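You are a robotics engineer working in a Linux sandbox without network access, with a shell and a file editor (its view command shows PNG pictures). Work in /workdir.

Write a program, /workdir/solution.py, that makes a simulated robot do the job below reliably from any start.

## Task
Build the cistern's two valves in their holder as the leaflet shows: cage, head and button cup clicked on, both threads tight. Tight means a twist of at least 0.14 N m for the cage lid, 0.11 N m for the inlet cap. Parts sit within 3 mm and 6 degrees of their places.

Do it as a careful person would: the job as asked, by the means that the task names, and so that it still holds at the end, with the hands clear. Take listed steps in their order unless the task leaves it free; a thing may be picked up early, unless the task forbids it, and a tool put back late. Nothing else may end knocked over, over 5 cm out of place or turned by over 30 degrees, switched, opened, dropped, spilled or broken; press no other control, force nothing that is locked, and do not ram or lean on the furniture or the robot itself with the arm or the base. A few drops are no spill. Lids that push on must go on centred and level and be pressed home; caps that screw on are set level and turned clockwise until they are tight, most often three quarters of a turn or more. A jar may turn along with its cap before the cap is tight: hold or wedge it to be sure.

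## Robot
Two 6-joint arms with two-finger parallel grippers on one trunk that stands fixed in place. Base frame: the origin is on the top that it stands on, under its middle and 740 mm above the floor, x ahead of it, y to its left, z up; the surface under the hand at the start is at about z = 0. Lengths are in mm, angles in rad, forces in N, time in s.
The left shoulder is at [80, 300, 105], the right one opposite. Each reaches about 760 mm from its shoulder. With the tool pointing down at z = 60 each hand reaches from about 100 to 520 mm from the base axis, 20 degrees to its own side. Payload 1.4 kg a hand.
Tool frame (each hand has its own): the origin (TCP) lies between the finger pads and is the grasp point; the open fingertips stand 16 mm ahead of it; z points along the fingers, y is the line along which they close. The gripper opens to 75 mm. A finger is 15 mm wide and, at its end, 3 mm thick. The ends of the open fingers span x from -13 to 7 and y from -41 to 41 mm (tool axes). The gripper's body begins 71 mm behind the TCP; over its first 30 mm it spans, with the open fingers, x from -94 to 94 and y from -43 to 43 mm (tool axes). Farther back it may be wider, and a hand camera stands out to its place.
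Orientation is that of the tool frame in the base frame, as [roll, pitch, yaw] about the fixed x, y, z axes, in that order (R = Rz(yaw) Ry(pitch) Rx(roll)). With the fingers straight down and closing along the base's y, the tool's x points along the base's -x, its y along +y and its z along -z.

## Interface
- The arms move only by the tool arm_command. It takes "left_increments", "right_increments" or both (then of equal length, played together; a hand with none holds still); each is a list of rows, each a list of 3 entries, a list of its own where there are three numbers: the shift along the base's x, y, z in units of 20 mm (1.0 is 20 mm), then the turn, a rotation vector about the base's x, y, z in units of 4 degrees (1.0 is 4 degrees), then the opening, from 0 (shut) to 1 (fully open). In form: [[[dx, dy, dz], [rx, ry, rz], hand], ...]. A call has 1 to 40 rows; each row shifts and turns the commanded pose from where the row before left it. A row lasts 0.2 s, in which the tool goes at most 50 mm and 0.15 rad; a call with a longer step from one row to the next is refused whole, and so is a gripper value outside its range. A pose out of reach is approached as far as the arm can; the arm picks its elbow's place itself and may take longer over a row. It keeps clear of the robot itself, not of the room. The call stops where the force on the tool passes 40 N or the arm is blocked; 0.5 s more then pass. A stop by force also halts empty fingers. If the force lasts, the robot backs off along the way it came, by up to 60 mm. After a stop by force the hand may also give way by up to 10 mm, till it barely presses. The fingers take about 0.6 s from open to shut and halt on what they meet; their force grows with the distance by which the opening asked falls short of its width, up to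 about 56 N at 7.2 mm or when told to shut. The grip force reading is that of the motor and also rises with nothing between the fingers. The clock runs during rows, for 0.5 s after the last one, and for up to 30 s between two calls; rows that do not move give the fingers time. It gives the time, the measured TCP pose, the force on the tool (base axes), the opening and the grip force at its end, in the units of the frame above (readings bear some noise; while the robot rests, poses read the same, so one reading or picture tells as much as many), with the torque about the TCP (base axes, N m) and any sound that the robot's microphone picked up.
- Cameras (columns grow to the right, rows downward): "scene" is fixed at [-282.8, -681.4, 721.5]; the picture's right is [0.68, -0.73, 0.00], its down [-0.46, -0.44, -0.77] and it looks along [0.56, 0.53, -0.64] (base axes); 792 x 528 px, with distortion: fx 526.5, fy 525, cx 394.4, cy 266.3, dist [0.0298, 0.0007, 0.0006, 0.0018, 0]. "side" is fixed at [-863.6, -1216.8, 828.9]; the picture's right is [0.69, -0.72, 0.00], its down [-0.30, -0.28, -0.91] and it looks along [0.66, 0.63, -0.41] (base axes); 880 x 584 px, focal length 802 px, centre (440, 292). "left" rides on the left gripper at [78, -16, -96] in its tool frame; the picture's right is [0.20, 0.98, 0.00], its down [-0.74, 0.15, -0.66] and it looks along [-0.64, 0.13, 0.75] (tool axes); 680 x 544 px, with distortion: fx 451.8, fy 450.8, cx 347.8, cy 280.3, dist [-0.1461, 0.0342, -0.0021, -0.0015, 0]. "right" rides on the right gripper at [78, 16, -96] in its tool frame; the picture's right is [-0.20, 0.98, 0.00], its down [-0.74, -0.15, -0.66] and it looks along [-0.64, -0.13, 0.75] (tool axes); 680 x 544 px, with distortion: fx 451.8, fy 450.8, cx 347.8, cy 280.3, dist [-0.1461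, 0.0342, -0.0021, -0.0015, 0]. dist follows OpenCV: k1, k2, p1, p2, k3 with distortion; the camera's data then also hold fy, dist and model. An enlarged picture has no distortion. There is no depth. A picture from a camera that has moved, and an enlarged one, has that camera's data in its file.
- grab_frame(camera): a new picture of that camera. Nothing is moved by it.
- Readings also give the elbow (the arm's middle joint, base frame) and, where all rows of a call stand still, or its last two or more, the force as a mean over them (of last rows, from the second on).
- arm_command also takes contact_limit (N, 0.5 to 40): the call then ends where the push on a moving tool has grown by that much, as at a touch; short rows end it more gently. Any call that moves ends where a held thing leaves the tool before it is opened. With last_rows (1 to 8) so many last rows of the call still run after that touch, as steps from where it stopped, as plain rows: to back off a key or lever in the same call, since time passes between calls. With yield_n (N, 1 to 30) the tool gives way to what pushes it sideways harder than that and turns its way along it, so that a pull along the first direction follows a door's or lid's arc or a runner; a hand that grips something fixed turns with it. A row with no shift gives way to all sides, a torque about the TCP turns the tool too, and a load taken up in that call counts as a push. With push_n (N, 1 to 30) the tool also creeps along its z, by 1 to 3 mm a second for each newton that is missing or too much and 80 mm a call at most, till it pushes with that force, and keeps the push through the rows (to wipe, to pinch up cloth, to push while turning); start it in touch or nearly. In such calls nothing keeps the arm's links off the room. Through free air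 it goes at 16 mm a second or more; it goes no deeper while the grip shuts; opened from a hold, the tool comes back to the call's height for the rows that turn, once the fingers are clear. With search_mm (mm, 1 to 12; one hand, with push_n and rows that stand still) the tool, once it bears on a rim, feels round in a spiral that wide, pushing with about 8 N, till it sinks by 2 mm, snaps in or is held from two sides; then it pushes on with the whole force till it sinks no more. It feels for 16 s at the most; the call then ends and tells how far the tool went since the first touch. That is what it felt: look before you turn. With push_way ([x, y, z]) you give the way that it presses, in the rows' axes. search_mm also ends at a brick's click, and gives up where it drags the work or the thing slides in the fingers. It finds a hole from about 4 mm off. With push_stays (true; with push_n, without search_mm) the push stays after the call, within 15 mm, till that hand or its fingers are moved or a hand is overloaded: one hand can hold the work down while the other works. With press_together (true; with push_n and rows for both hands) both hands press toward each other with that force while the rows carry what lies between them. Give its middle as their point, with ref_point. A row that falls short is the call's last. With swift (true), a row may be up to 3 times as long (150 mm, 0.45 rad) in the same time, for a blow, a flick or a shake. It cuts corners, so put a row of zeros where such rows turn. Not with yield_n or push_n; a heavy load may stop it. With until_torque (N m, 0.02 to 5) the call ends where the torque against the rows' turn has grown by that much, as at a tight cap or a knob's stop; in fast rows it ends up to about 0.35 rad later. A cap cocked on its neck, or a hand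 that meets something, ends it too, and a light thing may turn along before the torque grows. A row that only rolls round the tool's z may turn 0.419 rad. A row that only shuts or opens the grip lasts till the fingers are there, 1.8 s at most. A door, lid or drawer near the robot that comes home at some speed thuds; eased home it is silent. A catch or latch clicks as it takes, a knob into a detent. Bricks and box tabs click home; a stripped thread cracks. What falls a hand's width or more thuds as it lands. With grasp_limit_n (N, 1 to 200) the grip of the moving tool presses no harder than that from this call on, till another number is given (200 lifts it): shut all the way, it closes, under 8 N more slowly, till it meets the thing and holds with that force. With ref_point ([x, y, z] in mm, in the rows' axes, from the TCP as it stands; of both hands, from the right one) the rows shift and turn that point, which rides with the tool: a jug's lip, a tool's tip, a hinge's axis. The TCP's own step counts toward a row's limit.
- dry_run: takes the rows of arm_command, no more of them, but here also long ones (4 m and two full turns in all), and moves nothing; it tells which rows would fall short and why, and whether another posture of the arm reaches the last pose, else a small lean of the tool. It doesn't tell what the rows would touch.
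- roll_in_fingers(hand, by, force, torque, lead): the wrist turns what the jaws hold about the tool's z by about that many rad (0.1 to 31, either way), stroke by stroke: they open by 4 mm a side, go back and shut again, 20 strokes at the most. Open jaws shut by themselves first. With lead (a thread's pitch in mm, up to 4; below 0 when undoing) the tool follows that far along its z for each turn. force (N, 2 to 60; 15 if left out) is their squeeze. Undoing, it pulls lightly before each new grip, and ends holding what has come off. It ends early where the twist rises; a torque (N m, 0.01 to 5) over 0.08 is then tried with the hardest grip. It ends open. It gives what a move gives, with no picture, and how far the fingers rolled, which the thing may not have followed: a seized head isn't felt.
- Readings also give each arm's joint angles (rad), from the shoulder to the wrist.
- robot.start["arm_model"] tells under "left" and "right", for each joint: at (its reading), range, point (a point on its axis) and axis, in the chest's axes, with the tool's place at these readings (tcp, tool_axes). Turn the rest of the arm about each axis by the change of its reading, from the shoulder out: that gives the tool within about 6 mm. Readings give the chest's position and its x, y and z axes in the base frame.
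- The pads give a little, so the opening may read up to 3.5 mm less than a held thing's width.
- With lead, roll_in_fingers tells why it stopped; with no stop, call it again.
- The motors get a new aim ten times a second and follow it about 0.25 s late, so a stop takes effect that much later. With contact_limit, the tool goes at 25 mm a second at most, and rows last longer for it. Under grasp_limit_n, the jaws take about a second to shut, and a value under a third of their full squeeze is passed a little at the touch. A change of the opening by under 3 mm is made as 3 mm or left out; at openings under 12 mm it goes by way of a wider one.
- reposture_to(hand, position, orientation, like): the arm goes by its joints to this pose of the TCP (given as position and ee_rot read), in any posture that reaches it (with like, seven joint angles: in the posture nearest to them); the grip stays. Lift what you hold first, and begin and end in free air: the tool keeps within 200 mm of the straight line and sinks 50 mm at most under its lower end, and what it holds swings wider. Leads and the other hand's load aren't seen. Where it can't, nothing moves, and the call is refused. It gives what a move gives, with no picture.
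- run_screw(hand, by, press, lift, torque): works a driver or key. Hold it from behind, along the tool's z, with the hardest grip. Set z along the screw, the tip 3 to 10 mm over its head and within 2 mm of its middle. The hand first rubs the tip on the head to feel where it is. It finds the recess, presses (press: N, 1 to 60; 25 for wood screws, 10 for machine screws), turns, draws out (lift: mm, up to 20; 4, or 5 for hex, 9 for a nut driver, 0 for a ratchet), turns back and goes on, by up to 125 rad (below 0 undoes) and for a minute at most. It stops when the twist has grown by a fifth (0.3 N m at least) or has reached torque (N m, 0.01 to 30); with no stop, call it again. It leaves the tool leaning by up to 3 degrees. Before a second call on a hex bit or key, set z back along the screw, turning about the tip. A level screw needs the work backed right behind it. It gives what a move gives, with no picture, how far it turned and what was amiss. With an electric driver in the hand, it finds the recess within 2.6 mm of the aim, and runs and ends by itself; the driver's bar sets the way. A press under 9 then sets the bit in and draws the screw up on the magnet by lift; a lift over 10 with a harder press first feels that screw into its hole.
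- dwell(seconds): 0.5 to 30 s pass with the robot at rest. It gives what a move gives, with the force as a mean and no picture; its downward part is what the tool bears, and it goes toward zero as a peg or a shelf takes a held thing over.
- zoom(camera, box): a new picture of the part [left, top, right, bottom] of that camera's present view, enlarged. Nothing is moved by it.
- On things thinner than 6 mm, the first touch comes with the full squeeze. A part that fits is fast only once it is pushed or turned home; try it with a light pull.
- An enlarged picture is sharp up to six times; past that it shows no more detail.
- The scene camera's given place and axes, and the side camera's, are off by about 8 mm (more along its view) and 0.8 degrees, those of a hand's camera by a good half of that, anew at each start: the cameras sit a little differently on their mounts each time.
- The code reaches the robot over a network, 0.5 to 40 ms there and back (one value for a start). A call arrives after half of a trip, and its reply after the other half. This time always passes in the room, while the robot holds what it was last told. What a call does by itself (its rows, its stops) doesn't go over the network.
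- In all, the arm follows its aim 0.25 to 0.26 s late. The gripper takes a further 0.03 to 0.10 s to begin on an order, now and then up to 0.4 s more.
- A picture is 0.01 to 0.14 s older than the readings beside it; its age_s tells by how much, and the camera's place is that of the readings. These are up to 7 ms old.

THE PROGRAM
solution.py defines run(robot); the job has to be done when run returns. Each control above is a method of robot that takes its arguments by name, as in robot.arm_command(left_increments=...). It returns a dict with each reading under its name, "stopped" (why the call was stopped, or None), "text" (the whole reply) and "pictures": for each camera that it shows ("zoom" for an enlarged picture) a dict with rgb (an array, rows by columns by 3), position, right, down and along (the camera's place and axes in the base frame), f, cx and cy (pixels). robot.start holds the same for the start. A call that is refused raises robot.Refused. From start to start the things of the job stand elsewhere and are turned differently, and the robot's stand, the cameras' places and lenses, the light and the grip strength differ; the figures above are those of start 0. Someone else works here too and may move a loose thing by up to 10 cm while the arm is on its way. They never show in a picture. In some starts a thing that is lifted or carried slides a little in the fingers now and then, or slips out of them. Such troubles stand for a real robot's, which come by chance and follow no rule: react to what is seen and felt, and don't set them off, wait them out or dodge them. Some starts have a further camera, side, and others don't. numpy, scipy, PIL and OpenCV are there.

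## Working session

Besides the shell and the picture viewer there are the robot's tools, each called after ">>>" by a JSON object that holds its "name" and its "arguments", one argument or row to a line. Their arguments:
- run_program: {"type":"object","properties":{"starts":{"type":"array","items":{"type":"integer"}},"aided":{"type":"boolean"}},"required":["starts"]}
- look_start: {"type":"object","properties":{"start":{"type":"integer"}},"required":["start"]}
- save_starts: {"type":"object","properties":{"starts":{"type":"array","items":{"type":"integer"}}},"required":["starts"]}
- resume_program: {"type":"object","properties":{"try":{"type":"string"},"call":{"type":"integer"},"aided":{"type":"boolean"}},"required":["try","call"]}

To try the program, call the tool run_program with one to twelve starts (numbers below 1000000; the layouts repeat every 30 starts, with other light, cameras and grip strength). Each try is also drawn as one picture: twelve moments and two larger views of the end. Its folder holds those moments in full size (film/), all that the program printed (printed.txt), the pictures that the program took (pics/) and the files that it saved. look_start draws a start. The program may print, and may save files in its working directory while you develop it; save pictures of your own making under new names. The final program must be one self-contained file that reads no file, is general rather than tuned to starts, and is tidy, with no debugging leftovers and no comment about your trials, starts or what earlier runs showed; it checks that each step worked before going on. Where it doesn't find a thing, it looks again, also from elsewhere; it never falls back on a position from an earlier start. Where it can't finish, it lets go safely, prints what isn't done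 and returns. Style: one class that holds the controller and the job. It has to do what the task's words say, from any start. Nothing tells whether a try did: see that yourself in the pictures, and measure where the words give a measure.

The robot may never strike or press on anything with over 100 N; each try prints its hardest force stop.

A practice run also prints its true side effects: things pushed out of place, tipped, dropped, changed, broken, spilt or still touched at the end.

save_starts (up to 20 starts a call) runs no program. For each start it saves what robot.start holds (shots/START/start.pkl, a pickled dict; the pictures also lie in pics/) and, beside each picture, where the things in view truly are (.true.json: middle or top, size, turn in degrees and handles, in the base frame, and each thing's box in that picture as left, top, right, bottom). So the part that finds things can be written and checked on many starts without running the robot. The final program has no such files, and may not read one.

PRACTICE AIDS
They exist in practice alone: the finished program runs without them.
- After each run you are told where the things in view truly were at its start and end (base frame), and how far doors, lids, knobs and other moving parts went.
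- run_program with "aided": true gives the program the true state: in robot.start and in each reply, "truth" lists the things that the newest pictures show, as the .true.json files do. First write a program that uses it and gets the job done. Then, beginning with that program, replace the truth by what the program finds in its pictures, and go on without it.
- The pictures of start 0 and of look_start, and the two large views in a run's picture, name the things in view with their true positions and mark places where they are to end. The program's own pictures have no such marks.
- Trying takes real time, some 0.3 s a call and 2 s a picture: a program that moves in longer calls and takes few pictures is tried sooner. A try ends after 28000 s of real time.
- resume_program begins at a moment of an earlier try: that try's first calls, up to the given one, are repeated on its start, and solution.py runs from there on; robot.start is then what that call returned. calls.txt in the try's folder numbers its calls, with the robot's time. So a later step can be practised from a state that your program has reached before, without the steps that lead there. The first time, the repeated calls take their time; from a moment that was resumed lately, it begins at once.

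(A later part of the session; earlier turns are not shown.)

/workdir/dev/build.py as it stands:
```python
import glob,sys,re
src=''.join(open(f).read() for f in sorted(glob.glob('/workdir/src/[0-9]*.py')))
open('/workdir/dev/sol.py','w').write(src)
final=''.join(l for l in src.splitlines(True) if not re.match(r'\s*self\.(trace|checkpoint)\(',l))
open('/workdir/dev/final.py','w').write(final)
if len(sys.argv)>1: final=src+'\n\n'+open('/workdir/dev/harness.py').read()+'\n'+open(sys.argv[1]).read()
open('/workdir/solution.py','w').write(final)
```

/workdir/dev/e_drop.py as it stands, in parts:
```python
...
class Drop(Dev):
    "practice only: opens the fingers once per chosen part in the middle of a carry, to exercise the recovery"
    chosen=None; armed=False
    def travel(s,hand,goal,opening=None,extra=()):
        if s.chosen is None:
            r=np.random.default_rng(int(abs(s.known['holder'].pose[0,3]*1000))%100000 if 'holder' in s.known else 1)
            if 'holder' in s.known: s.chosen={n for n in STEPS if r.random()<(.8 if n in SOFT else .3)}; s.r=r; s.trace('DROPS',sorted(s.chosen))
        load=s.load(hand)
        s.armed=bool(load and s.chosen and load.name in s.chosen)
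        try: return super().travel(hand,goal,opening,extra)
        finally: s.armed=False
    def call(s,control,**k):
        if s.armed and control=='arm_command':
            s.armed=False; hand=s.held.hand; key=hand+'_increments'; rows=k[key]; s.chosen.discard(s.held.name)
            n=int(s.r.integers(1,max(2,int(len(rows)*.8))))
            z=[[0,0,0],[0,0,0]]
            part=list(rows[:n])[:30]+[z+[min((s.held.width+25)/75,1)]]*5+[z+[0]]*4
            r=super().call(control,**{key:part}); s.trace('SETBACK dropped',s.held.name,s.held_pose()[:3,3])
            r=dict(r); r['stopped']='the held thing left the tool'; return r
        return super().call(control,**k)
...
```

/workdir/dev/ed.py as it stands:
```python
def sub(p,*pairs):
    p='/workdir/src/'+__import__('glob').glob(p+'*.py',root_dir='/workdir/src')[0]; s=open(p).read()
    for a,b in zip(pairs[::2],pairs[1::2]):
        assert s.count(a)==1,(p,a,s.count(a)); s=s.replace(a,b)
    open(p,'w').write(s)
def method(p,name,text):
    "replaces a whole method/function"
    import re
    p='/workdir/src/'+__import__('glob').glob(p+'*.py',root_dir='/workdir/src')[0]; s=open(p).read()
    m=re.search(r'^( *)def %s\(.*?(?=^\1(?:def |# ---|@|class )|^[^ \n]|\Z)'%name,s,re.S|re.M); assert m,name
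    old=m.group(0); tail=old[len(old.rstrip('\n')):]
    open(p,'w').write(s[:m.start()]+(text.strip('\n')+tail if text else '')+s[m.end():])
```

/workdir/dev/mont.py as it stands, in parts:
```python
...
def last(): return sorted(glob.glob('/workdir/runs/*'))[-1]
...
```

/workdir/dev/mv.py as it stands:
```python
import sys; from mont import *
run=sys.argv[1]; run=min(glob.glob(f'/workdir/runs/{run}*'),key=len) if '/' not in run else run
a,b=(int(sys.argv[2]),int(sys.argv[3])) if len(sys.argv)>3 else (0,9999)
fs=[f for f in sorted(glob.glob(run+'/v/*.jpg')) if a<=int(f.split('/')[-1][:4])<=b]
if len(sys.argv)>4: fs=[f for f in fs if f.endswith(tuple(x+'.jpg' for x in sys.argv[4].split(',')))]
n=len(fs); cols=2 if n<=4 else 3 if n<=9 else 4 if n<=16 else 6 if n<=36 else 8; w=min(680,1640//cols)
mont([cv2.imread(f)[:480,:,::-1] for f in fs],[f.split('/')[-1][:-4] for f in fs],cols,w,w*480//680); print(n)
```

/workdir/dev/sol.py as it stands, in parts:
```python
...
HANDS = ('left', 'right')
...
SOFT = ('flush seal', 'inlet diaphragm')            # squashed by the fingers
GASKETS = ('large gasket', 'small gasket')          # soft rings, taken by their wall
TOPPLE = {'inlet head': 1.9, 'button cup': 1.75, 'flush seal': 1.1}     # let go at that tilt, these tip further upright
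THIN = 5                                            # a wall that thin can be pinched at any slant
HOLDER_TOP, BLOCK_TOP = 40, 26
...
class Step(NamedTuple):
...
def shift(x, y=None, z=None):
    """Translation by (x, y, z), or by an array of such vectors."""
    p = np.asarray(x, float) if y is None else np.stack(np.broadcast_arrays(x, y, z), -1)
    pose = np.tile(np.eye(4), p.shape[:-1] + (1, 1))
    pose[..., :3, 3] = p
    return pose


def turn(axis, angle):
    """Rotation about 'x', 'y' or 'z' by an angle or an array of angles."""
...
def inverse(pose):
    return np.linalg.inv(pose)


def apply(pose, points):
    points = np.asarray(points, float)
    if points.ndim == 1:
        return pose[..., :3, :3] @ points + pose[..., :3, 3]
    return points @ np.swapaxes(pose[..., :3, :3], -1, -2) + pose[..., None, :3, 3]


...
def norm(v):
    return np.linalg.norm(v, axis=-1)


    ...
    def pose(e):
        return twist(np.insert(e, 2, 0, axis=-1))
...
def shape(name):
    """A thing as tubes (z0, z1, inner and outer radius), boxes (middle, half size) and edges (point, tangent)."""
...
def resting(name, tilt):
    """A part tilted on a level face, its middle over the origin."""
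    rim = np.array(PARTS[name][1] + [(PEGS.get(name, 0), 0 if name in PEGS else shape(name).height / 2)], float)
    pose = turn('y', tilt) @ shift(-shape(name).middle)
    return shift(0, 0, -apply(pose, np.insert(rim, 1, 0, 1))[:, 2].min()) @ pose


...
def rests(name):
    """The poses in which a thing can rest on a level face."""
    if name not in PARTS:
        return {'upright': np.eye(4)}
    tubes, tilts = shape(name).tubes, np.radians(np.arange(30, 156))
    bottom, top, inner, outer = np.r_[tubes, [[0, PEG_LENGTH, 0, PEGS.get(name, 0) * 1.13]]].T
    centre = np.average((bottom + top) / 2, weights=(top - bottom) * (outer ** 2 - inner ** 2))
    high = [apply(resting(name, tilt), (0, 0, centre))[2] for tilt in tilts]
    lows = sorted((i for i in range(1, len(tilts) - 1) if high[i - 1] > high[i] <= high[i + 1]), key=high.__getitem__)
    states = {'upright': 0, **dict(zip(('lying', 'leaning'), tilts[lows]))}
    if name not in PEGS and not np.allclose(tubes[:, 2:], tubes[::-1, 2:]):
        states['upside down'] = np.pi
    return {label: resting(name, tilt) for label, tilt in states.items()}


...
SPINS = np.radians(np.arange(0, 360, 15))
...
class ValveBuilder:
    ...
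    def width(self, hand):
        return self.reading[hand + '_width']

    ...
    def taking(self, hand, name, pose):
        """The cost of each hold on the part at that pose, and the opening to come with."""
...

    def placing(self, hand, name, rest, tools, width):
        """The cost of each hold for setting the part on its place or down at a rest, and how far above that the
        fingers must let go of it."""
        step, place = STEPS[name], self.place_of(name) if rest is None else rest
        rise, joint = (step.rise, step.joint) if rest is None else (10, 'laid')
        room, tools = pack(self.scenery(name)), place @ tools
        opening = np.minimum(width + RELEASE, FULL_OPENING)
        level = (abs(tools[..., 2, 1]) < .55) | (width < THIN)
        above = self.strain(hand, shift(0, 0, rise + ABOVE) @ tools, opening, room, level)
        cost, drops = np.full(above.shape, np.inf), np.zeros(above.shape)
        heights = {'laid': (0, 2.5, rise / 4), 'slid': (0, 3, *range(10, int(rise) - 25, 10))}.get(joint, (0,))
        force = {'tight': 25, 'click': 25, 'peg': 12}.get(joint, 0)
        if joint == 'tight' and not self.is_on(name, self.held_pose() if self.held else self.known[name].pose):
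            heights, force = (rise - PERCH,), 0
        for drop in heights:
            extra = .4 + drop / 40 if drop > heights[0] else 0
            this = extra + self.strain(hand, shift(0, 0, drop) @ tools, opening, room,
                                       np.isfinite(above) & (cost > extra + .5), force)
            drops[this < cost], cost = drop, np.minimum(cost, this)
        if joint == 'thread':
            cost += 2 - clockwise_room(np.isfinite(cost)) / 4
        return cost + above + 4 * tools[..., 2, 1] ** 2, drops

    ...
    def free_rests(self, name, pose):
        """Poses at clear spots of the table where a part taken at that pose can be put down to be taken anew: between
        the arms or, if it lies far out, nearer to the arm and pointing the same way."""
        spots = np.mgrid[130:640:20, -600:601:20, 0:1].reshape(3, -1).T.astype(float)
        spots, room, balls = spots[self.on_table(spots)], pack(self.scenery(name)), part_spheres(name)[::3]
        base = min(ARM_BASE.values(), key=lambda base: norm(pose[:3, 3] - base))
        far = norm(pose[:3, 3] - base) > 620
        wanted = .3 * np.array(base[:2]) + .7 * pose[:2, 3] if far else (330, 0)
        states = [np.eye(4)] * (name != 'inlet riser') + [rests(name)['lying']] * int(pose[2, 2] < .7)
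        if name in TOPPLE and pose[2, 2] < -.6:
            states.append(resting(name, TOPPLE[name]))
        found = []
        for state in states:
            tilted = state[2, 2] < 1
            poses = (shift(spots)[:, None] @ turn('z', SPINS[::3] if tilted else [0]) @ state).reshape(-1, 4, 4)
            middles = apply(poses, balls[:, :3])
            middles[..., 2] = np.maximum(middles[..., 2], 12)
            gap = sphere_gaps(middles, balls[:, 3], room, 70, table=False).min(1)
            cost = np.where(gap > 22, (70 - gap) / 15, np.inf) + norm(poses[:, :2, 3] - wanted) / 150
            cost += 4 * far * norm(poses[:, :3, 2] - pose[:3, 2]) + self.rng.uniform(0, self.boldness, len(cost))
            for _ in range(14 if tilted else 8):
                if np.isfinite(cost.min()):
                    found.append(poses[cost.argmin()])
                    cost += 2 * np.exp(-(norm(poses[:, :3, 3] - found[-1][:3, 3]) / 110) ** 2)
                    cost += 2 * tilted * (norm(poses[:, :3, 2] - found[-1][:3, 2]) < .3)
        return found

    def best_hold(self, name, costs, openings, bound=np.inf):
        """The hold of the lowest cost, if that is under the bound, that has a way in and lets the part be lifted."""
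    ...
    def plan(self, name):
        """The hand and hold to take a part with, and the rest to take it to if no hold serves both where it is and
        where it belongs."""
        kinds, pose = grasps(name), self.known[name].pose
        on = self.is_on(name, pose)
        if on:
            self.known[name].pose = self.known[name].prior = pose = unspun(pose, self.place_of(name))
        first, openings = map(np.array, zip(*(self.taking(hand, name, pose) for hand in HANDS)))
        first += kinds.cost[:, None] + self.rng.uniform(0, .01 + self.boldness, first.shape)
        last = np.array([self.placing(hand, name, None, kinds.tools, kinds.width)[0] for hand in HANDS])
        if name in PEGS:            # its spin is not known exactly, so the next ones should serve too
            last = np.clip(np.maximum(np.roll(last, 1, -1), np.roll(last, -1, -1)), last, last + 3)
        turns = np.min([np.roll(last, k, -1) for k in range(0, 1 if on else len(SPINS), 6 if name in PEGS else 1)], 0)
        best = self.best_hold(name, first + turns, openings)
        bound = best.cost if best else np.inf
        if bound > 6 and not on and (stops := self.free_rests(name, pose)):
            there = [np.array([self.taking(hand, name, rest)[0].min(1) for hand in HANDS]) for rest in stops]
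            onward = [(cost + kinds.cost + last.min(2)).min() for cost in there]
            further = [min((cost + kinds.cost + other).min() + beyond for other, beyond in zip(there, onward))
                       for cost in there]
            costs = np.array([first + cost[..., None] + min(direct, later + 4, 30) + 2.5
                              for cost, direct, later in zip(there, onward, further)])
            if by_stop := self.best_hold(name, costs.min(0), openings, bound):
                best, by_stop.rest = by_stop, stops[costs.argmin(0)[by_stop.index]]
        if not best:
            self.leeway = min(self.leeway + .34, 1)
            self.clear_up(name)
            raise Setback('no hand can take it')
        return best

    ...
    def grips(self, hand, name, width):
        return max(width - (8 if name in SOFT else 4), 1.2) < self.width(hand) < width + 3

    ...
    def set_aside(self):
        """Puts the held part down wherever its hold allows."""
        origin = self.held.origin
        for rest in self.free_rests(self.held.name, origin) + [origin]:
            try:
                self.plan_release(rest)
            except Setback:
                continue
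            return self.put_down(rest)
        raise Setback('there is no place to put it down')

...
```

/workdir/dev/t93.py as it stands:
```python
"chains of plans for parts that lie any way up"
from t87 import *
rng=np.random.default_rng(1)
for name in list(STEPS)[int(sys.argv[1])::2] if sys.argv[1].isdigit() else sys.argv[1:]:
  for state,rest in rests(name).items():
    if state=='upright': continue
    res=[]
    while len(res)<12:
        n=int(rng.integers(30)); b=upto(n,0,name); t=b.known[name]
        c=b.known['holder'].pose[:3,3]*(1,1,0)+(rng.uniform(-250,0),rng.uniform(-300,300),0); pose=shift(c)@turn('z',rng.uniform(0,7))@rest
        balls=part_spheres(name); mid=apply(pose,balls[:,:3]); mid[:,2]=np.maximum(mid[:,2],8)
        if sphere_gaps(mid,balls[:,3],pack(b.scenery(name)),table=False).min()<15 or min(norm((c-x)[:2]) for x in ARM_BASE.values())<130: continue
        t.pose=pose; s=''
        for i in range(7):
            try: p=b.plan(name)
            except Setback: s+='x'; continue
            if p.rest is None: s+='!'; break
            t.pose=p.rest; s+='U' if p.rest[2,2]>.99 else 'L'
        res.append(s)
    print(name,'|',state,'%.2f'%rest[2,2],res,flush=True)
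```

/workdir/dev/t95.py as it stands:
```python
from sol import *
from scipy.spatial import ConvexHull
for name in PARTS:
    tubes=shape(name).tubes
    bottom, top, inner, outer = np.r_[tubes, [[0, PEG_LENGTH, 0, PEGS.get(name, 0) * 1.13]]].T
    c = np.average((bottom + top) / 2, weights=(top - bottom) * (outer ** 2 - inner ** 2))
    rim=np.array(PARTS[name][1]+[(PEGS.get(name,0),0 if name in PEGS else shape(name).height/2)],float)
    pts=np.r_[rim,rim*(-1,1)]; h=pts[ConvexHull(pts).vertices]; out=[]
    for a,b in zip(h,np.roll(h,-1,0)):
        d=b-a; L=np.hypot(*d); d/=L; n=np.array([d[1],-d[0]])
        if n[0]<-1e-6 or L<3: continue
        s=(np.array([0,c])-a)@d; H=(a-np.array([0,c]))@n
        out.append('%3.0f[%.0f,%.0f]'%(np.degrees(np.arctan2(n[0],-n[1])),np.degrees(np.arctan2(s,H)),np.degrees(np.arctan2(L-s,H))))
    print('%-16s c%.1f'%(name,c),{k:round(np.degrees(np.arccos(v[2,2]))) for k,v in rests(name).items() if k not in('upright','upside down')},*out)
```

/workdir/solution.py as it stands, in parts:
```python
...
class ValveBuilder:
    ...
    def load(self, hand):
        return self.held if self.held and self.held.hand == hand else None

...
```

```bash
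cd /workdir/runs; for f in 0[45][0-9]_start*; do case $f in 059*) continue;; esac; grep -h "held thing left" $f/out.txt $f/printed.txt 2>/dev/null | grep -v TEXT | sed -E "s/^[0-9]+ SETBACK //; s/:? stopped.*//" | sort -u | sed "s/^/$f /"; done | awk '{$1=""; print}' | sort | uniq -c | sort -rn; ls -d 0[45][0-9]_start* | wc -l; cat ../dev/t87.py | head -30; sed -n 498,604p ../src/5_see.py
```

```text
      5  inlet riser
      4  valve cage
      3  inlet cap
      2  small gasket
      2  flush seal
      2  cage lid
      1  large gasket
154
"t87.py first step samples [move]: plans every step of every layout with other calibrations"
from replay import *
import copy
out,errs=pickle.load(open('layouts.pkl','rb'))
def fresh(n,k):
    b=ValveBuilder.__new__(ValveBuilder); s=copy.deepcopy(out[n]); rng=np.random.default_rng(100*n+k)
    b.__dict__.update(known=s['known'],leaflet=s['leaflet'],errors=s['errors'] if k==0 else errs[rng.integers(len(errs))],last_seen={},shunned={h:[] for h in HANDS},boldness=0,leeway=0,rng=rng,held=None,built=[],things=[],decoys=[],unseen=np.ones(len(CELLS)),astray=set(),play={h:np.zeros(6) for h in HANDS})
    b.too_near_itself=lambda *a:False; b.clear_up=lambda n:None; b.trace=lambda *a:None
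    return b
def put(b,name):
    b.known[name]=b.add_thing(name,b.place_of(name),SETTLED); b.built.append(name)
def upto(n,k,name):
    b=fresh(n,k)
    for p in STEPS:
        if p==name: return b
        put(b,p)
if __name__=='__main__':
  first,step,samples=map(int,sys.argv[1:4])
  for n in range(first,30,step):
    for k in range(samples):
        b=fresh(n,k); line=[]; t0=time.time()
        for name in STEPS:
            pose=b.known[name].pose; cnt=sum(np.isfinite(b.taking(h,name,pose)[0]).sum() for h in HANDS)
            try: p=b.plan(name); c=p.cost; r=p.rest is not None
            except Setback: c=np.inf; r=0
            if c>15 or cnt<5: line.append('%s n%d c%.0f%s %s'%(name,cnt,c,'R'*r,apply(pose,shape(name).middle).round().astype(int)))
            put(b,name)
        print(n,k,'%.0fs'%(time.time()-t0),'; '.join(line),flush=True)
    def suspect(self, spot, radius, weight):
        """Makes the table around a spot more worth a look, and all the rest of it a little."""
        self.unseen += weight * (.01 + np.exp(-(norm((CELLS - spot)[:, :2]) / radius) ** 2))

    def worth(self):
        """How much a look at each of the table's cells may bring."""
        weight = self.unseen * self.on_table(CELLS)
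        if 'holder' not in self.known:
            return weight * (.2 + (abs(CELLS[:, 0] - 400) < 120) * (abs(CELLS[:, 1]) < 500))
        x, y, _ = apply(inverse(self.known['holder'].pose), CELLS).T
        weight *= .1 + (abs(y) < 470) * (x > -350) * (x < 190)
        taken = pack([s for thing in self.known.values() for s in solids_of(thing.name, thing.pose)] + STAND)
        weight *= sphere_gaps(CELLS, 0, taken, table=False) > 5
        return weight if self.leaflet else weight + .3 * (abs(x - 150) < 60) * (abs(y) < 300)

    def survey(self, needed, views):
        """Looks over the table, with a closer look at what seems to be a missing thing, until the needed ones are
        found. Meanwhile the hands stay higher than any part that is still missing."""
        for _ in range(views):
            missing, pools = self.missing(), self.viewpoints
            if self.leaflet and not set(needed) & set(missing):
                return
            weight = self.worth()
            hint = max((h for h in self.hints if h.name in needed and h.worth), key=lambda h: h.worth, default=None)
            if hint and self.leaflet and len(missing) < 5:
                hint.worth = 0
                weight += 20 * np.exp(-(norm((CELLS - hint.spot)[:, :2]) / 60) ** 2)
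                pools = {hand: self.viewpoints_for(hand, hint.spot) for hand in HANDS}
            height = max(shape(name).height for name in ['holder', *missing]) + 2
            cells = np.argsort(-weight * self.rng.uniform(.3, 1, len(weight)))[:700]
            costs = {hand: -self.gain(hand, pools[hand], height + 22, CELLS[cells], weight[cells]) for hand in HANDS}
            hand = min(HANDS, key=lambda h: np.sort(costs[h])[3] * (1 + self.rng.uniform(0, .2)))
            slab = [solid(shift(500, 0, 0), 370, 1000, 0, height)]
            above = self.gap(hand, self.posture(hand)[None], [self.width(hand)], pack(slab))[0] > 0
            self.take_post(hand, pools[hand].q, costs[hand], slab, slab * int(above))
            view = self.observe(hand)
            shown = np.where(hidden(view, CELLS, self.obstacles()), .2, .85)
            self.unseen *= 1 - coverage(view.pose[None], CELLS)[0] * shown
            if not self.leaflet:
                bare = (cv2.blur(colour_map(view, 'table') * (abs(view.light) < .7), (5, 5)) > .7) & ~view.fingers
                self.glimpses.append(SimpleNamespace(shot=view.shot, f=view.f, centre=view.centre, bare=bare))
                if 'holder' in self.known:
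                    self.find_leaflet()

    def gain(self, hand, pool, height, cells, weight):
        """How much of the weighted cells a sample of the viewpoints above that height shows, for the way there."""
        gain = np.full(len(pool.q), -np.inf)
        some = self.rng.permutation(np.flatnonzero(pool.low > height))[:1500]
        shown = coverage(pool.cameras[some], cells)
        best = np.argsort(-shown @ weight)[:300]
        some, shown = some[best], shown[best]
        i, j = np.nonzero(shown)
        eyes = pool.cameras[some[i], :3, 3]
        for thing in self.obstacles():
            if thing.name not in PARTS:
                back = inverse(thing.pose)
                shown[i, j] *= ~blocks_rays(thing.name, apply(back, cells[j]), apply(back, eyes), -8)
        gain[some] = shown @ weight / (1 + travel_distance(pool.q[some], self.posture(hand)) / 3000)
        return gain

    def make_way(self, hand, tools, spot, radius=25, square=False):
        """Has the other hand wait clear of this one at those tool poses, where it sees a circle around the spot past
        this hand at the first of them, and from another side than this hand's camera. A square peg's spin
        shows only when it is seen across a corner."""
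        idle, postures = other_hand(hand), true_joints(hand, np.array(tools), self.errors[hand])
        keep_off = [s for q in postures for s in self.arm_solids(hand, q)]
        pool = self.viewpoints_for(idle, spot)
        cameras = np.r_[pool.cameras, [self.tool(idle) @ inverse(self.mount[idle])]]
        x, y, z = apply(inverse(cameras), spot).T
        sight, far = unit(cameras[:, :3, 3] - spot), norm(cameras[:, :3, 3] - spot)
        cost = 20 * (np.maximum(abs(x / z) - .45, 0) + np.maximum(abs(y / z + .3) - .15, 0)) + 100 * (z < 0)
        cost += 8 * (sight[:, 2] - .45) ** 2 + np.maximum(abs(far - 320) - 70, 0) / 80
        cost += 1.5 * (sight @ unit(apply(tools[0] @ inverse(self.mount[hand]), (0, 0, 0)) - spot)) ** 2
        cost += np.maximum(norm(cameras[:, :2, 3] - ARM_BASE[idle][:2]) - 250, 0) / 200
        if square:
            cost += 20 * np.maximum(abs(unit(sight @ self.known['holder'].pose[:3, :2])).max(1) - .9, 0)
        cost[:-1] += np.maximum(240 - pool.low, 0) / 100 + self.rng.uniform(0, self.boldness, len(pool.q))
        cost[:-1] += travel_distance(pool.q, self.posture(idle)) / 1500
        some = np.r_[np.argsort(cost[:-1])[:1500:2], -1]
        middles, table, _ = self.spheres(hand, postures, np.full(len(postures), self.width(hand)), self.load(hand))
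        stacks = [np.c_[apply(self.known[name].pose, part_spheres(name)[:, :3]), part_spheres(name)[:, 3]]
                  for name in self.built if norm(self.known[name].pose[:2, 3] - spot[:2]) > 60]
        shade = behind_spheres(cameras[some, :3, 3], spot + circle(radius, 0)[::int(radius / 2) + 1, :3],
                               np.vstack([np.c_[middles[0], table[:, 3]][table[:, 4] + abs(table[:, 5]) > 1], *stacks]))
        cost += 8
        cost[some] += 8 * (shade.mean(1) - 1)

        def leaves_room(q):
            return sphere_gaps(middles, table[:, 3], pack(self.arm_solids(idle, q)), table=False).min() > 12

        if self.watching[idle] and leaves_room(self.posture(idle)) and cost[-1] < np.sort(cost)[10] + 1.3:
            return
        try:
            self.take_post(idle, pool.q, cost[:-1], keep_off, suits=leaves_room)
        except Setback:             # if it cannot watch, it must at least be out of the way
            q = self.rng.uniform(JOINT_MIN + .15, JOINT_MAX - .15, (12000, 6))
            q = q[(forward(idle, q)[:, :3, 3] > (-100, -800, 200)).all(1)]
            return self.take_post(idle, q, travel_distance(q, self.posture(idle)), keep_off, suits=leaves_room)
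        self.send(idle, [self.aim[idle]] * 2)
        self.watching[idle] = self.observe(idle).shot

    def watch(self, hand, spot=None):
        """Measures the known things in a new picture; a watching hand can enlarge a spot."""
        view = self.take_view(hand, spot)
        view.fits = self.follow(view)
        return view
```

```bash
cd /workdir/runs; awk '/CHECKPOINT inlet diaphragm/{f=1} /CHECKPOINT cage lid/{f=0} f' 059_start214/out.txt | grep -vE "^[0-9]+ +(lower|DRY|TEXT|look|way|view)" | cut -c1-190 | head -50; echo; awk '/plan valve cage/{f=1} /CHECKPOINT valve cage/{f=0} f' 059_start214/out.txt | grep -E "plan|SETB|forget" | cut -c1-150
```

```text
767 CHECKPOINT inlet diaphragm t951 c119
767 plan inlet cap cost 2.7 left h22 t50 open 46 rest None
777 gripped 21.50 22.00 14.60
779  held l 0.68 dg 0.6d 1.0 
782  held l 0.74 rz 0.77 dg 0.6d 5.8 off 0.7d 2.3 -0.3 44.6
786  held l 0.74 rz 0.80 dg 0.3d 0.2 off 0.4d -0.6 0.5 29.6
791 CHECKPOINT thread inlet cap t981 c124
940 twists inlet cap 89 0.06 [0.2, 0.16, 0.16, 0.23, 0.14, 0.2, 0.12, 0.13, 0.14, 0.15, 0.11, 0.15, 0.13, 0.17, 0.14]
943  held l 0.66 rz 0.73 dg 0.3d 1.6 off 0.5d -0.4 0.4 0.3
943 down 0.83 0.00
947 check 0.78 0.76
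947   off deg[-0.2  0.4  0. ] mm[-0.  -0.2  0. ]
947 SETBACK inlet cap it is not fast
947 plan inlet cap cost 1.6 left h8 t65 open 69 rest None
954 gripped 44.40 45.00 13.40
954 CHECKPOINT thread inlet cap t1204 c129
961 twists inlet cap 92 0.06 [0.23, 0.14, 0.2, 0.12, 0.13, 0.14, 0.15, 0.11, 0.15, 0.13, 0.17, 0.14, 0.24, 0.23, 0.27]
964  held l 0.35 rz 0.78 dg 0.5d 0.2 off 0.5d 0.3 -0.5 -0.3
964 down 0.37 0.00
968 check 0.74 0.74
968   off deg[ 0.6  0.2 -0. ] mm[0.  0.2 0.3]
968 CHECKPOINT inlet cap t1218 c132
968 plan cage lid cost 3.4 left h22 t50 open 50 rest None
978 gripped 25.20 26.00 15.30
980  held l 0.69 dg 0.2d 1.5 
983  held l 0.68 rz 0.73 dg 0.4d 1.2 off 0.6d 2.1 -2.8 37.1
991  held l 0.71 rz 0.74 dg 0.2d 0.3 off 0.4d -0.5 -0.5 15.6
994 CHECKPOINT thread cage lid t1252 c137
1062 twists cage lid 35 0.06 [0.06, 0.02, 0.09, 0.01, 0.06, 0.08, 0.11, 0.06, 0.07, 0.07, 0.05, 0.22, 0.22, 0.32, 0.26]
1065  held l 0.67 rz 0.70 dg 0.6d 2.5 off 1.0d -0.5 1.2 1.8
1065 down 1.77 0.00
1069 check 0.72 0.81
1069   off deg[ 1.5  0.8 -0. ] mm[-1.2  1.9  2.3]
1069 SETBACK cage lid it is not right down
1069 plan cage lid cost 1.3 left h8 t56 open 75 rest None
1076 gripped 55.10 56.00 14.20
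1077 CHECKPOINT thread cage lid t1376 c144
1086 twists cage lid 36 0.06 [0.02, 0.09, 0.01, 0.06, 0.08, 0.11, 0.06, 0.07, 0.07, 0.05, 0.22, 0.22, 0.32, 0.26, 0.49]
1089  held l 0.91 rz 0.74 dg 0.2d 2.6 off 0.9d -0.2 0.9 1.4
1089 down 1.81 0.00
1093 check 0.77 0.82
1093   off deg[0.5 0.3 0. ] mm[-0.3  2.2  1.5]

648 plan valve cage cost 1.8 left h85 t65 open 75 rest None
653 SETBACK valve cage it is no longer where it was
654 plan valve cage cost 3.3 left h75 t-60 open 75 rest None
656 forget valve cage False
656 SETBACK valve cage it is no longer where it was
656 plan valve cage cost 3.6 left h72 t90 open 75 rest None
658 SETBACK valve cage it is no longer where it was
658 plan valve cage cost 2.1 left h84 t56 open 75 rest None
```

```bash
cd /workdir/dev; export OMP_NUM_THREADS=1; cp -r ../src ../src_059; python - <<'EOF'
from ed import *
sub('1',"TOPPLE = {'inlet head': 1.9, 'button cup': 1.75, 'flush seal': 1.1}     # let go at that tilt, these tip further upright\n",
"# Let go at the first tilt, these parts tip on to the second.\n"
"TOPPLE = {'inlet head': (1.9, 1.33), 'button cup': (1.75, 1.03), 'flush seal': (1.1, 0), 'inlet cap': (.87, 0),\n"
"          'cage lid': (.98, 0)}\n")
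sub('2',"    high = [apply(resting(name, tilt), (0, 0, centre))[2] for tilt in tilts]\n",
"    centre -= name == 'cage lid'            # it also stays on its collar and rim, though only just\n"
"    high = [apply(resting(name, tilt), (0, 0, centre))[2] for tilt in tilts]\n")
sub('6',"""        \"\"\"Poses at clear spots of the table where a part taken at that pose can be put down to be taken anew: between
        the arms or, if it lies far out, nearer to the arm and pointing the same way.\"\"\"""",
"""        \"\"\"Poses at clear spots of the table where a part taken at that pose can be put down to be taken anew: between
        the arms or, if it lies far out, nearer to the arm and pointing the same way. Each comes with the pose that
        the part then falls into.\"\"\"""",
"""        states = [np.eye(4)] * (name != 'inlet riser') + [rests(name)['lying']] * int(pose[2, 2] < .7)
        if name in TOPPLE and pose[2, 2] < -.6:
            states.append(resting(name, TOPPLE[name]))
        found = []
        for state in states:
            tilted = state[2, 2] < 1
            poses = (shift(spots)[:, None] @ turn('z', SPINS[::3] if tilted else [0]) @ state).reshape(-1, 4, 4)
""",
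"""        states = [np.eye(4)] * (name != 'inlet riser') + [rests(name)['lying']] * int(pose[2, 2] < .7)
        states, found = [(state, state) for state in states], []
        if name in TOPPLE and pose[2, 2] < -.5:
            tipped, fallen = (resting(name, tilt) for tilt in TOPPLE[name])
            states += [(shift(0, 0, height) @ tipped, fallen) for height in (0, 12)]
        for state, fallen in states:
            tilted = state[2, 2] < 1
            poses = (shift(spots)[:, None] @ turn('z', SPINS[::3] if tilted else [0]) @ state).reshape(-1, 4, 4)
""",
"""                    found.append(poses[cost.argmin()])
                    cost += 2 * np.exp(-(norm(poses[:, :3, 3] - found[-1][:3, 3]) / 110) ** 2)
                    cost += 2 * tilted * (norm(poses[:, :3, 2] - found[-1][:3, 2]) < .3)
""",
"""                    rest = poses[cost.argmin()]
                    found.append((rest, rest @ inverse(state) @ fallen))
                    cost += 2 * np.exp(-(norm(poses[:, :3, 3] - rest[:3, 3]) / 110) ** 2)
                    cost += 2 * tilted * (norm(poses[:, :3, 2] - rest[:3, 2]) < .3)
""",
"""            there = [np.array([self.taking(hand, name, rest)[0].min(1) for hand in HANDS]) for rest in stops]
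            onward = [(cost + kinds.cost + last.min(2)).min() for cost in there]
            further = [min((cost + kinds.cost + other).min() + beyond for other, beyond in zip(there, onward))
                       for cost in there]
            costs = np.array([first + cost[..., None] + min(direct, later + 4, 30) + 2.5
                              for cost, direct, later in zip(there, onward, further)])
            if by_stop := self.best_hold(name, costs.min(0), openings, bound):
                best, by_stop.rest = by_stop, stops[costs.argmin(0)[by_stop.index]]
""",
"""            there = [self.reaching(name, rest) for rest, _ in stops]
            again = [kinds.cost + (cost if np.allclose(rest, fallen) else self.reaching(name, fallen))
                     for cost, (rest, fallen) in zip(there, stops)]
            onward = [(cost + last.min(2)).min() for cost in again]
            further = [min((cost + other).min() + beyond for other, beyond in zip(there, onward)) for cost in again]
            costs = np.array([first + cost[..., None] + min(direct, later + 4, 30) + 2.5
                              for cost, direct, later in zip(there, onward, further)])
            if by_stop := self.best_hold(name, costs.min(0), openings, bound):
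                best, by_stop.rest = by_stop, stops[costs.argmin(0)[by_stop.index]][0]
""",
"""    def placing(self,""",
"""    def reaching(self, name, pose):
        \"\"\"The cost of each kind of hold on the part at that pose, for each hand and at its best spin.\"\"\"
        return np.array([self.taking(hand, name, pose)[0].min(1) for hand in HANDS])

    def placing(self,""")
sub('7',"        for rest in self.free_rests(self.held.name, origin) + [origin]:","        for rest in [rest for rest, _ in self.free_rests(self.held.name, origin)] + [origin]:",
"        return max(width - (8 if name in SOFT else 4), 1.2) < self.width(hand) < width + 3",
"        return max(min(width - 8, width / 2 - 2) if name in SOFT else width - 4, 1.2) < self.width(hand) < width + 3")
EOF
python build.py; python t95.py | cut -c1-70 | grep -E "lid|cap"
python - <<'EOF'
s=open('t93.py').read()
s=s.replace("t.pose=p.rest; s+='U' if p.rest[2,2]>.99 else 'L'","""a=np.arccos(np.clip(p.rest[2,2],-1,1)); t.pose=p.rest
            if name in TOPPLE and abs(a-TOPPLE[name][0])<.01:
                st=resting(name,a); h=p.rest[2,3]-st[2,3]; t.pose=shift(0,0,-h)@p.rest@inverse(st)@resting(name,TOPPLE[name][1]); s+='T' if h<1 else 'D'
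            else: s+='U' if p.rest[2,2]>.99 else 'L'""")
open('t93.py','w').write(s)
EOF
(time python t93.py 'cage lid' 'flush seal' 'button cup' > /tmp/a.txt 2>&1 &  python t93.py 'inlet cap' 'inlet head' 'inlet diaphragm' > /tmp/b.txt 2>&1; wait); cat /tmp/a.txt /tmp/b.txt
```

```text
inlet cap        c12.9 {'lying': 130, 'leaning': 90}   0[60,60]  90[30
cage lid         c12.3 {'lying': 143, 'leaning': 90}   0[66,66]  90[24
cage lid | lying -0.80 ['LD!', 'L!', 'LD!', 'T!', 'T!', 'D!', 'T!', 'D!', 'D!', 'L!', 'L!', 'D!']
cage lid | leaning 0.00 ['!', '!', '!', '!', '!', '!', '!', '!', '!', '!', '!', '!']
cage lid | upside down -1.00 ['L!', 'L!', 'L!', 'L!', 'L!', 'L!', 'L!', 'LT!', 'L!', 'LD!', 'LD!', 'LD!']
flush seal | lying -0.69 ['D!', 'D!', 'D!', 'D!', 'D!', '!', 'L!', 'D!', 'D!', 'D!', 'D!', 'D!']
flush seal | upside down -1.00 ['LD!', 'LD!', 'L!', 'L!', 'L!', 'L!', 'LD!', 'L!', 'L!', 'L!', 'LD!', 'L!']
button cup | lying 0.52 ['!', '!', '!', '!', '!', '!', '!', '!', '!', '!', '!', '!']
button cup | leaning 0.00 ['L!', '!', '!', '!', '!', '!', '!', 'L!', 'L!', '!', '!', '!']
button cup | upside down -1.00 ['xD!', 'D!', 'T!', 'T!', 'T!', 'D!', 'D!', 'D!', 'D!', 'T!', 'D!', 'T!']
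inlet cap | lying -0.64 ['!', 'L!', '!', 'T!', '!', 'D!', '!', '!', '!', 'L!', '!', '!']
inlet cap | leaning 0.00 ['!', '!', '!', '!', '!', '!', '!', '!', '!', '!', '!', '!']
inlet cap | upside down -1.00 ['L!', 'L!', 'L!', 'L!', 'L!', 'L!', 'L!', 'L!', 'L!', 'L!', 'L!', 'L!']
inlet head | lying 0.24 ['!', '!', '!', '!', '!', '!', '!', '!', '!', 'L!', '!', '!']
inlet head | upside down -1.00 ['T!', 'T!', 'D!', 'T!', 'D!', 'D!', 'D!', 'D!', 'D!', 'T!', 'T!', 'T!']
inlet diaphragm | lying -0.33 ['!', 'L!', '!', 'L!', 'LLLLLLL', '!', '!', '!', '!', '!', '!', 'L!']
inlet diaphragm | upside down -1.00 ['L!', 'L!', 'L!', 'L!', 'L!', 'L!', 'L!', 'L!', 'L!', 'L!', 'L!', 'L!']
real	4m48.586s
user	4m45.000s
sys	0m1.714s
```

```bash
cd /workdir/dev; export OMP_NUM_THREADS=1; python - <<'EOF'
from ed import *
sub('1',"          'cage lid': (.98, 0)}\n","          'cage lid': (.98, 0), 'inlet diaphragm': (.75, 0)}\n")
sub('6',"        if name in TOPPLE and pose[2, 2] < -.5:","        if name in TOPPLE and pose[2, 2] < np.cos(TOPPLE[name][0] + .4):",
"""            again = [kinds.cost + (cost if np.allclose(rest, fallen) else self.reaching(name, fallen))
                     for cost, (rest, fallen) in zip(there, stops)]
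""","""            falls = [np.subtract(*apply(np.array(stop), shape(name).middle)[:, 2]) for stop in stops]
            again = [kinds.cost + (self.reaching(name, fallen) + fall / 7 if fall > .1 else cost)
                     for cost, (_, fallen), fall in zip(there, stops, falls)]
""")
EOF
python build.py; grep -n "^def apply" -A6 ../src/1_base.py; python - <<'EOF'
from sol import *
for n,(a,b) in TOPPLE.items():
    s=np.array([resting(n,a),resting(n,b)]); print(n,apply(s,shape(n).middle))
EOF
```

```text
210:def apply(pose, points):
211-    points = np.asarray(points, float)
212-    if points.ndim == 1:
213-        return pose[..., :3, :3] @ points + pose[..., :3, 3]
214-    return points @ np.swapaxes(pose[..., :3, :3], -1, -2) + pose[..., None, :3, 3]
215-
216-
inlet head [[ 0.          0.         22.85261378]
 [ 0.          0.         20.15563988]]
button cup [[ 0.          0.         27.00597042]
 [ 0.          0.         21.35267743]]
flush seal [[ 0.          0.         22.34412353]
 [ 0.          0.          8.        ]]
inlet cap [[ 0.          0.         26.86979929]
 [ 0.          0.         15.        ]]
cage lid [[ 0.          0.         31.05224203]
 [ 0.          0.         14.        ]]
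inlet diaphragm [[ 0.          0.         18.22036702]
 [ 0.          0.         13.35      ]]
```

```bash
cd /workdir/dev; export OMP_NUM_THREADS=1; (time python t93.py 'cage lid' 'flush seal' > /tmp/a.txt 2>&1 &  python t93.py 'inlet cap' 'inlet diaphragm' > /tmp/b.txt 2>&1; wait); cat /tmp/a.txt /tmp/b.txt; python mv.py 059_start224 1000 1060 >/dev/null
```

```text
cage lid | lying -0.80 ['LL!', 'L!', 'L!', 'T!', 'L!', 'L!', 'T!', 'D!', '!', 'L!', 'L!', 'L!']
cage lid | leaning 0.00 ['!', '!', '!', '!', '!', '!', '!', '!', '!', '!', '!', '!']
cage lid | upside down -1.00 ['L!', 'L!', 'L!', 'L!', 'L!', 'L!', 'L!', 'LT!', 'L!', 'LL!', 'L!', 'L!']
flush seal | lying -0.69 ['T!', 'D!', 'D!', 'L!', 'T!', '!', 'L!', 'T!', 'D!', 'T!', 'T!', 'D!']
flush seal | upside down -1.00 ['LT!', 'LT!', 'L!', 'L!', 'L!', 'L!', 'LT!', 'L!', 'L!', 'L!', 'LT!', 'L!']
inlet cap | lying -0.64 ['!', 'L!', '!', 'L!', '!', 'L!', '!', '!', '!', 'L!', '!', '!']
inlet cap | leaning 0.00 ['!', '!', '!', '!', '!', '!', '!', '!', '!', '!', '!', '!']
inlet cap | upside down -1.00 ['L!', 'L!', 'L!', 'L!', 'L!', 'L!', 'L!', 'L!', 'L!', 'L!', 'L!', 'L!']
inlet diaphragm | lying -0.33 ['L!', 'T!', '!', '!', 'L!', 'L!', 'T!', 'L!', '!', 'L!', 'T!', 'T!']
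inlet diaphragm | upside down -1.00 ['L!', 'L!', 'L!', 'LT!', 'L!', 'L!', 'L!', 'L!', 'L!', 'L!', 'L!', 'L!']
real	4m6.714s
user	4m4.752s
sys	0m1.153s
```

View /workdir/pics/m1.png

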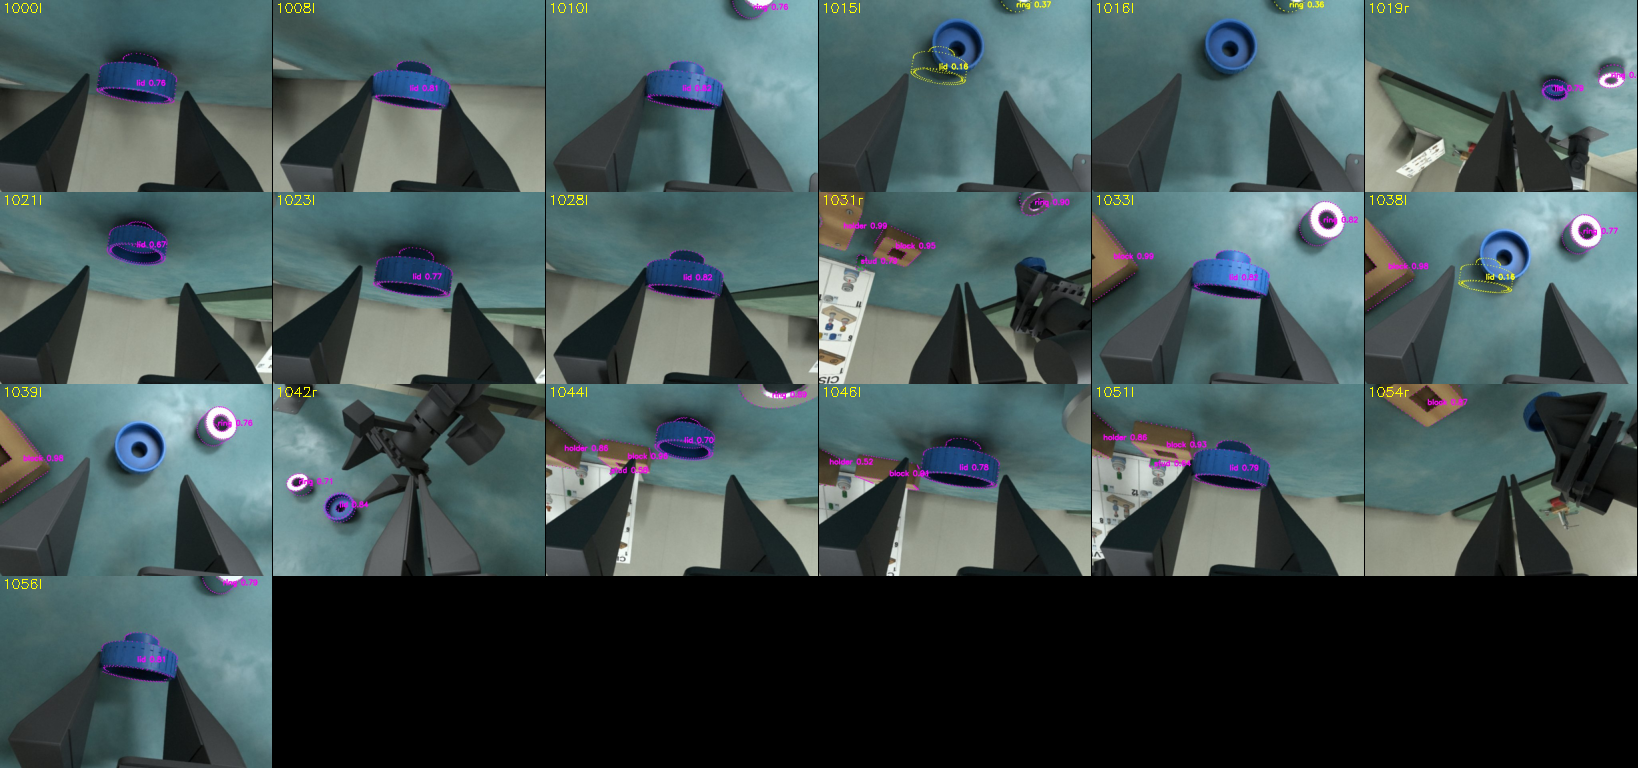

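```bash
cd /workdir/dev; python - <<'EOF'
s=open('e_drop.py').read()
s=s.replace("(.8 if n in SOFT else .3)","{'flush seal':.6,'inlet cap':.7,'cage lid':.7,'inlet diaphragm':.4,'button cup':.4,'inlet head':.3}.get(n,0)")
s=s.replace("s.armed=bool(load and s.chosen and load.name in s.chosen)","s.armed=bool(load and s.chosen and load.name in s.chosen and s.count.get(load.name,0)<3)\n        if s.armed and load.origin[2,2]<.9: s.armed=False; s.chosen.discard(load.name)")
s=s.replace("; s.chosen.discard(s.held.name)","; s.count={**s.count,s.held.name:s.count.get(s.held.name,0)+1}").replace("chosen=None; armed=False","chosen=None; armed=False; count={}")
open('e_drop.py','w').write(s)
EOF
python build.py e_drop.py; python -c "import ast;ast.parse(open('/workdir/solution.py').read())"
```

```text
(no output)
```

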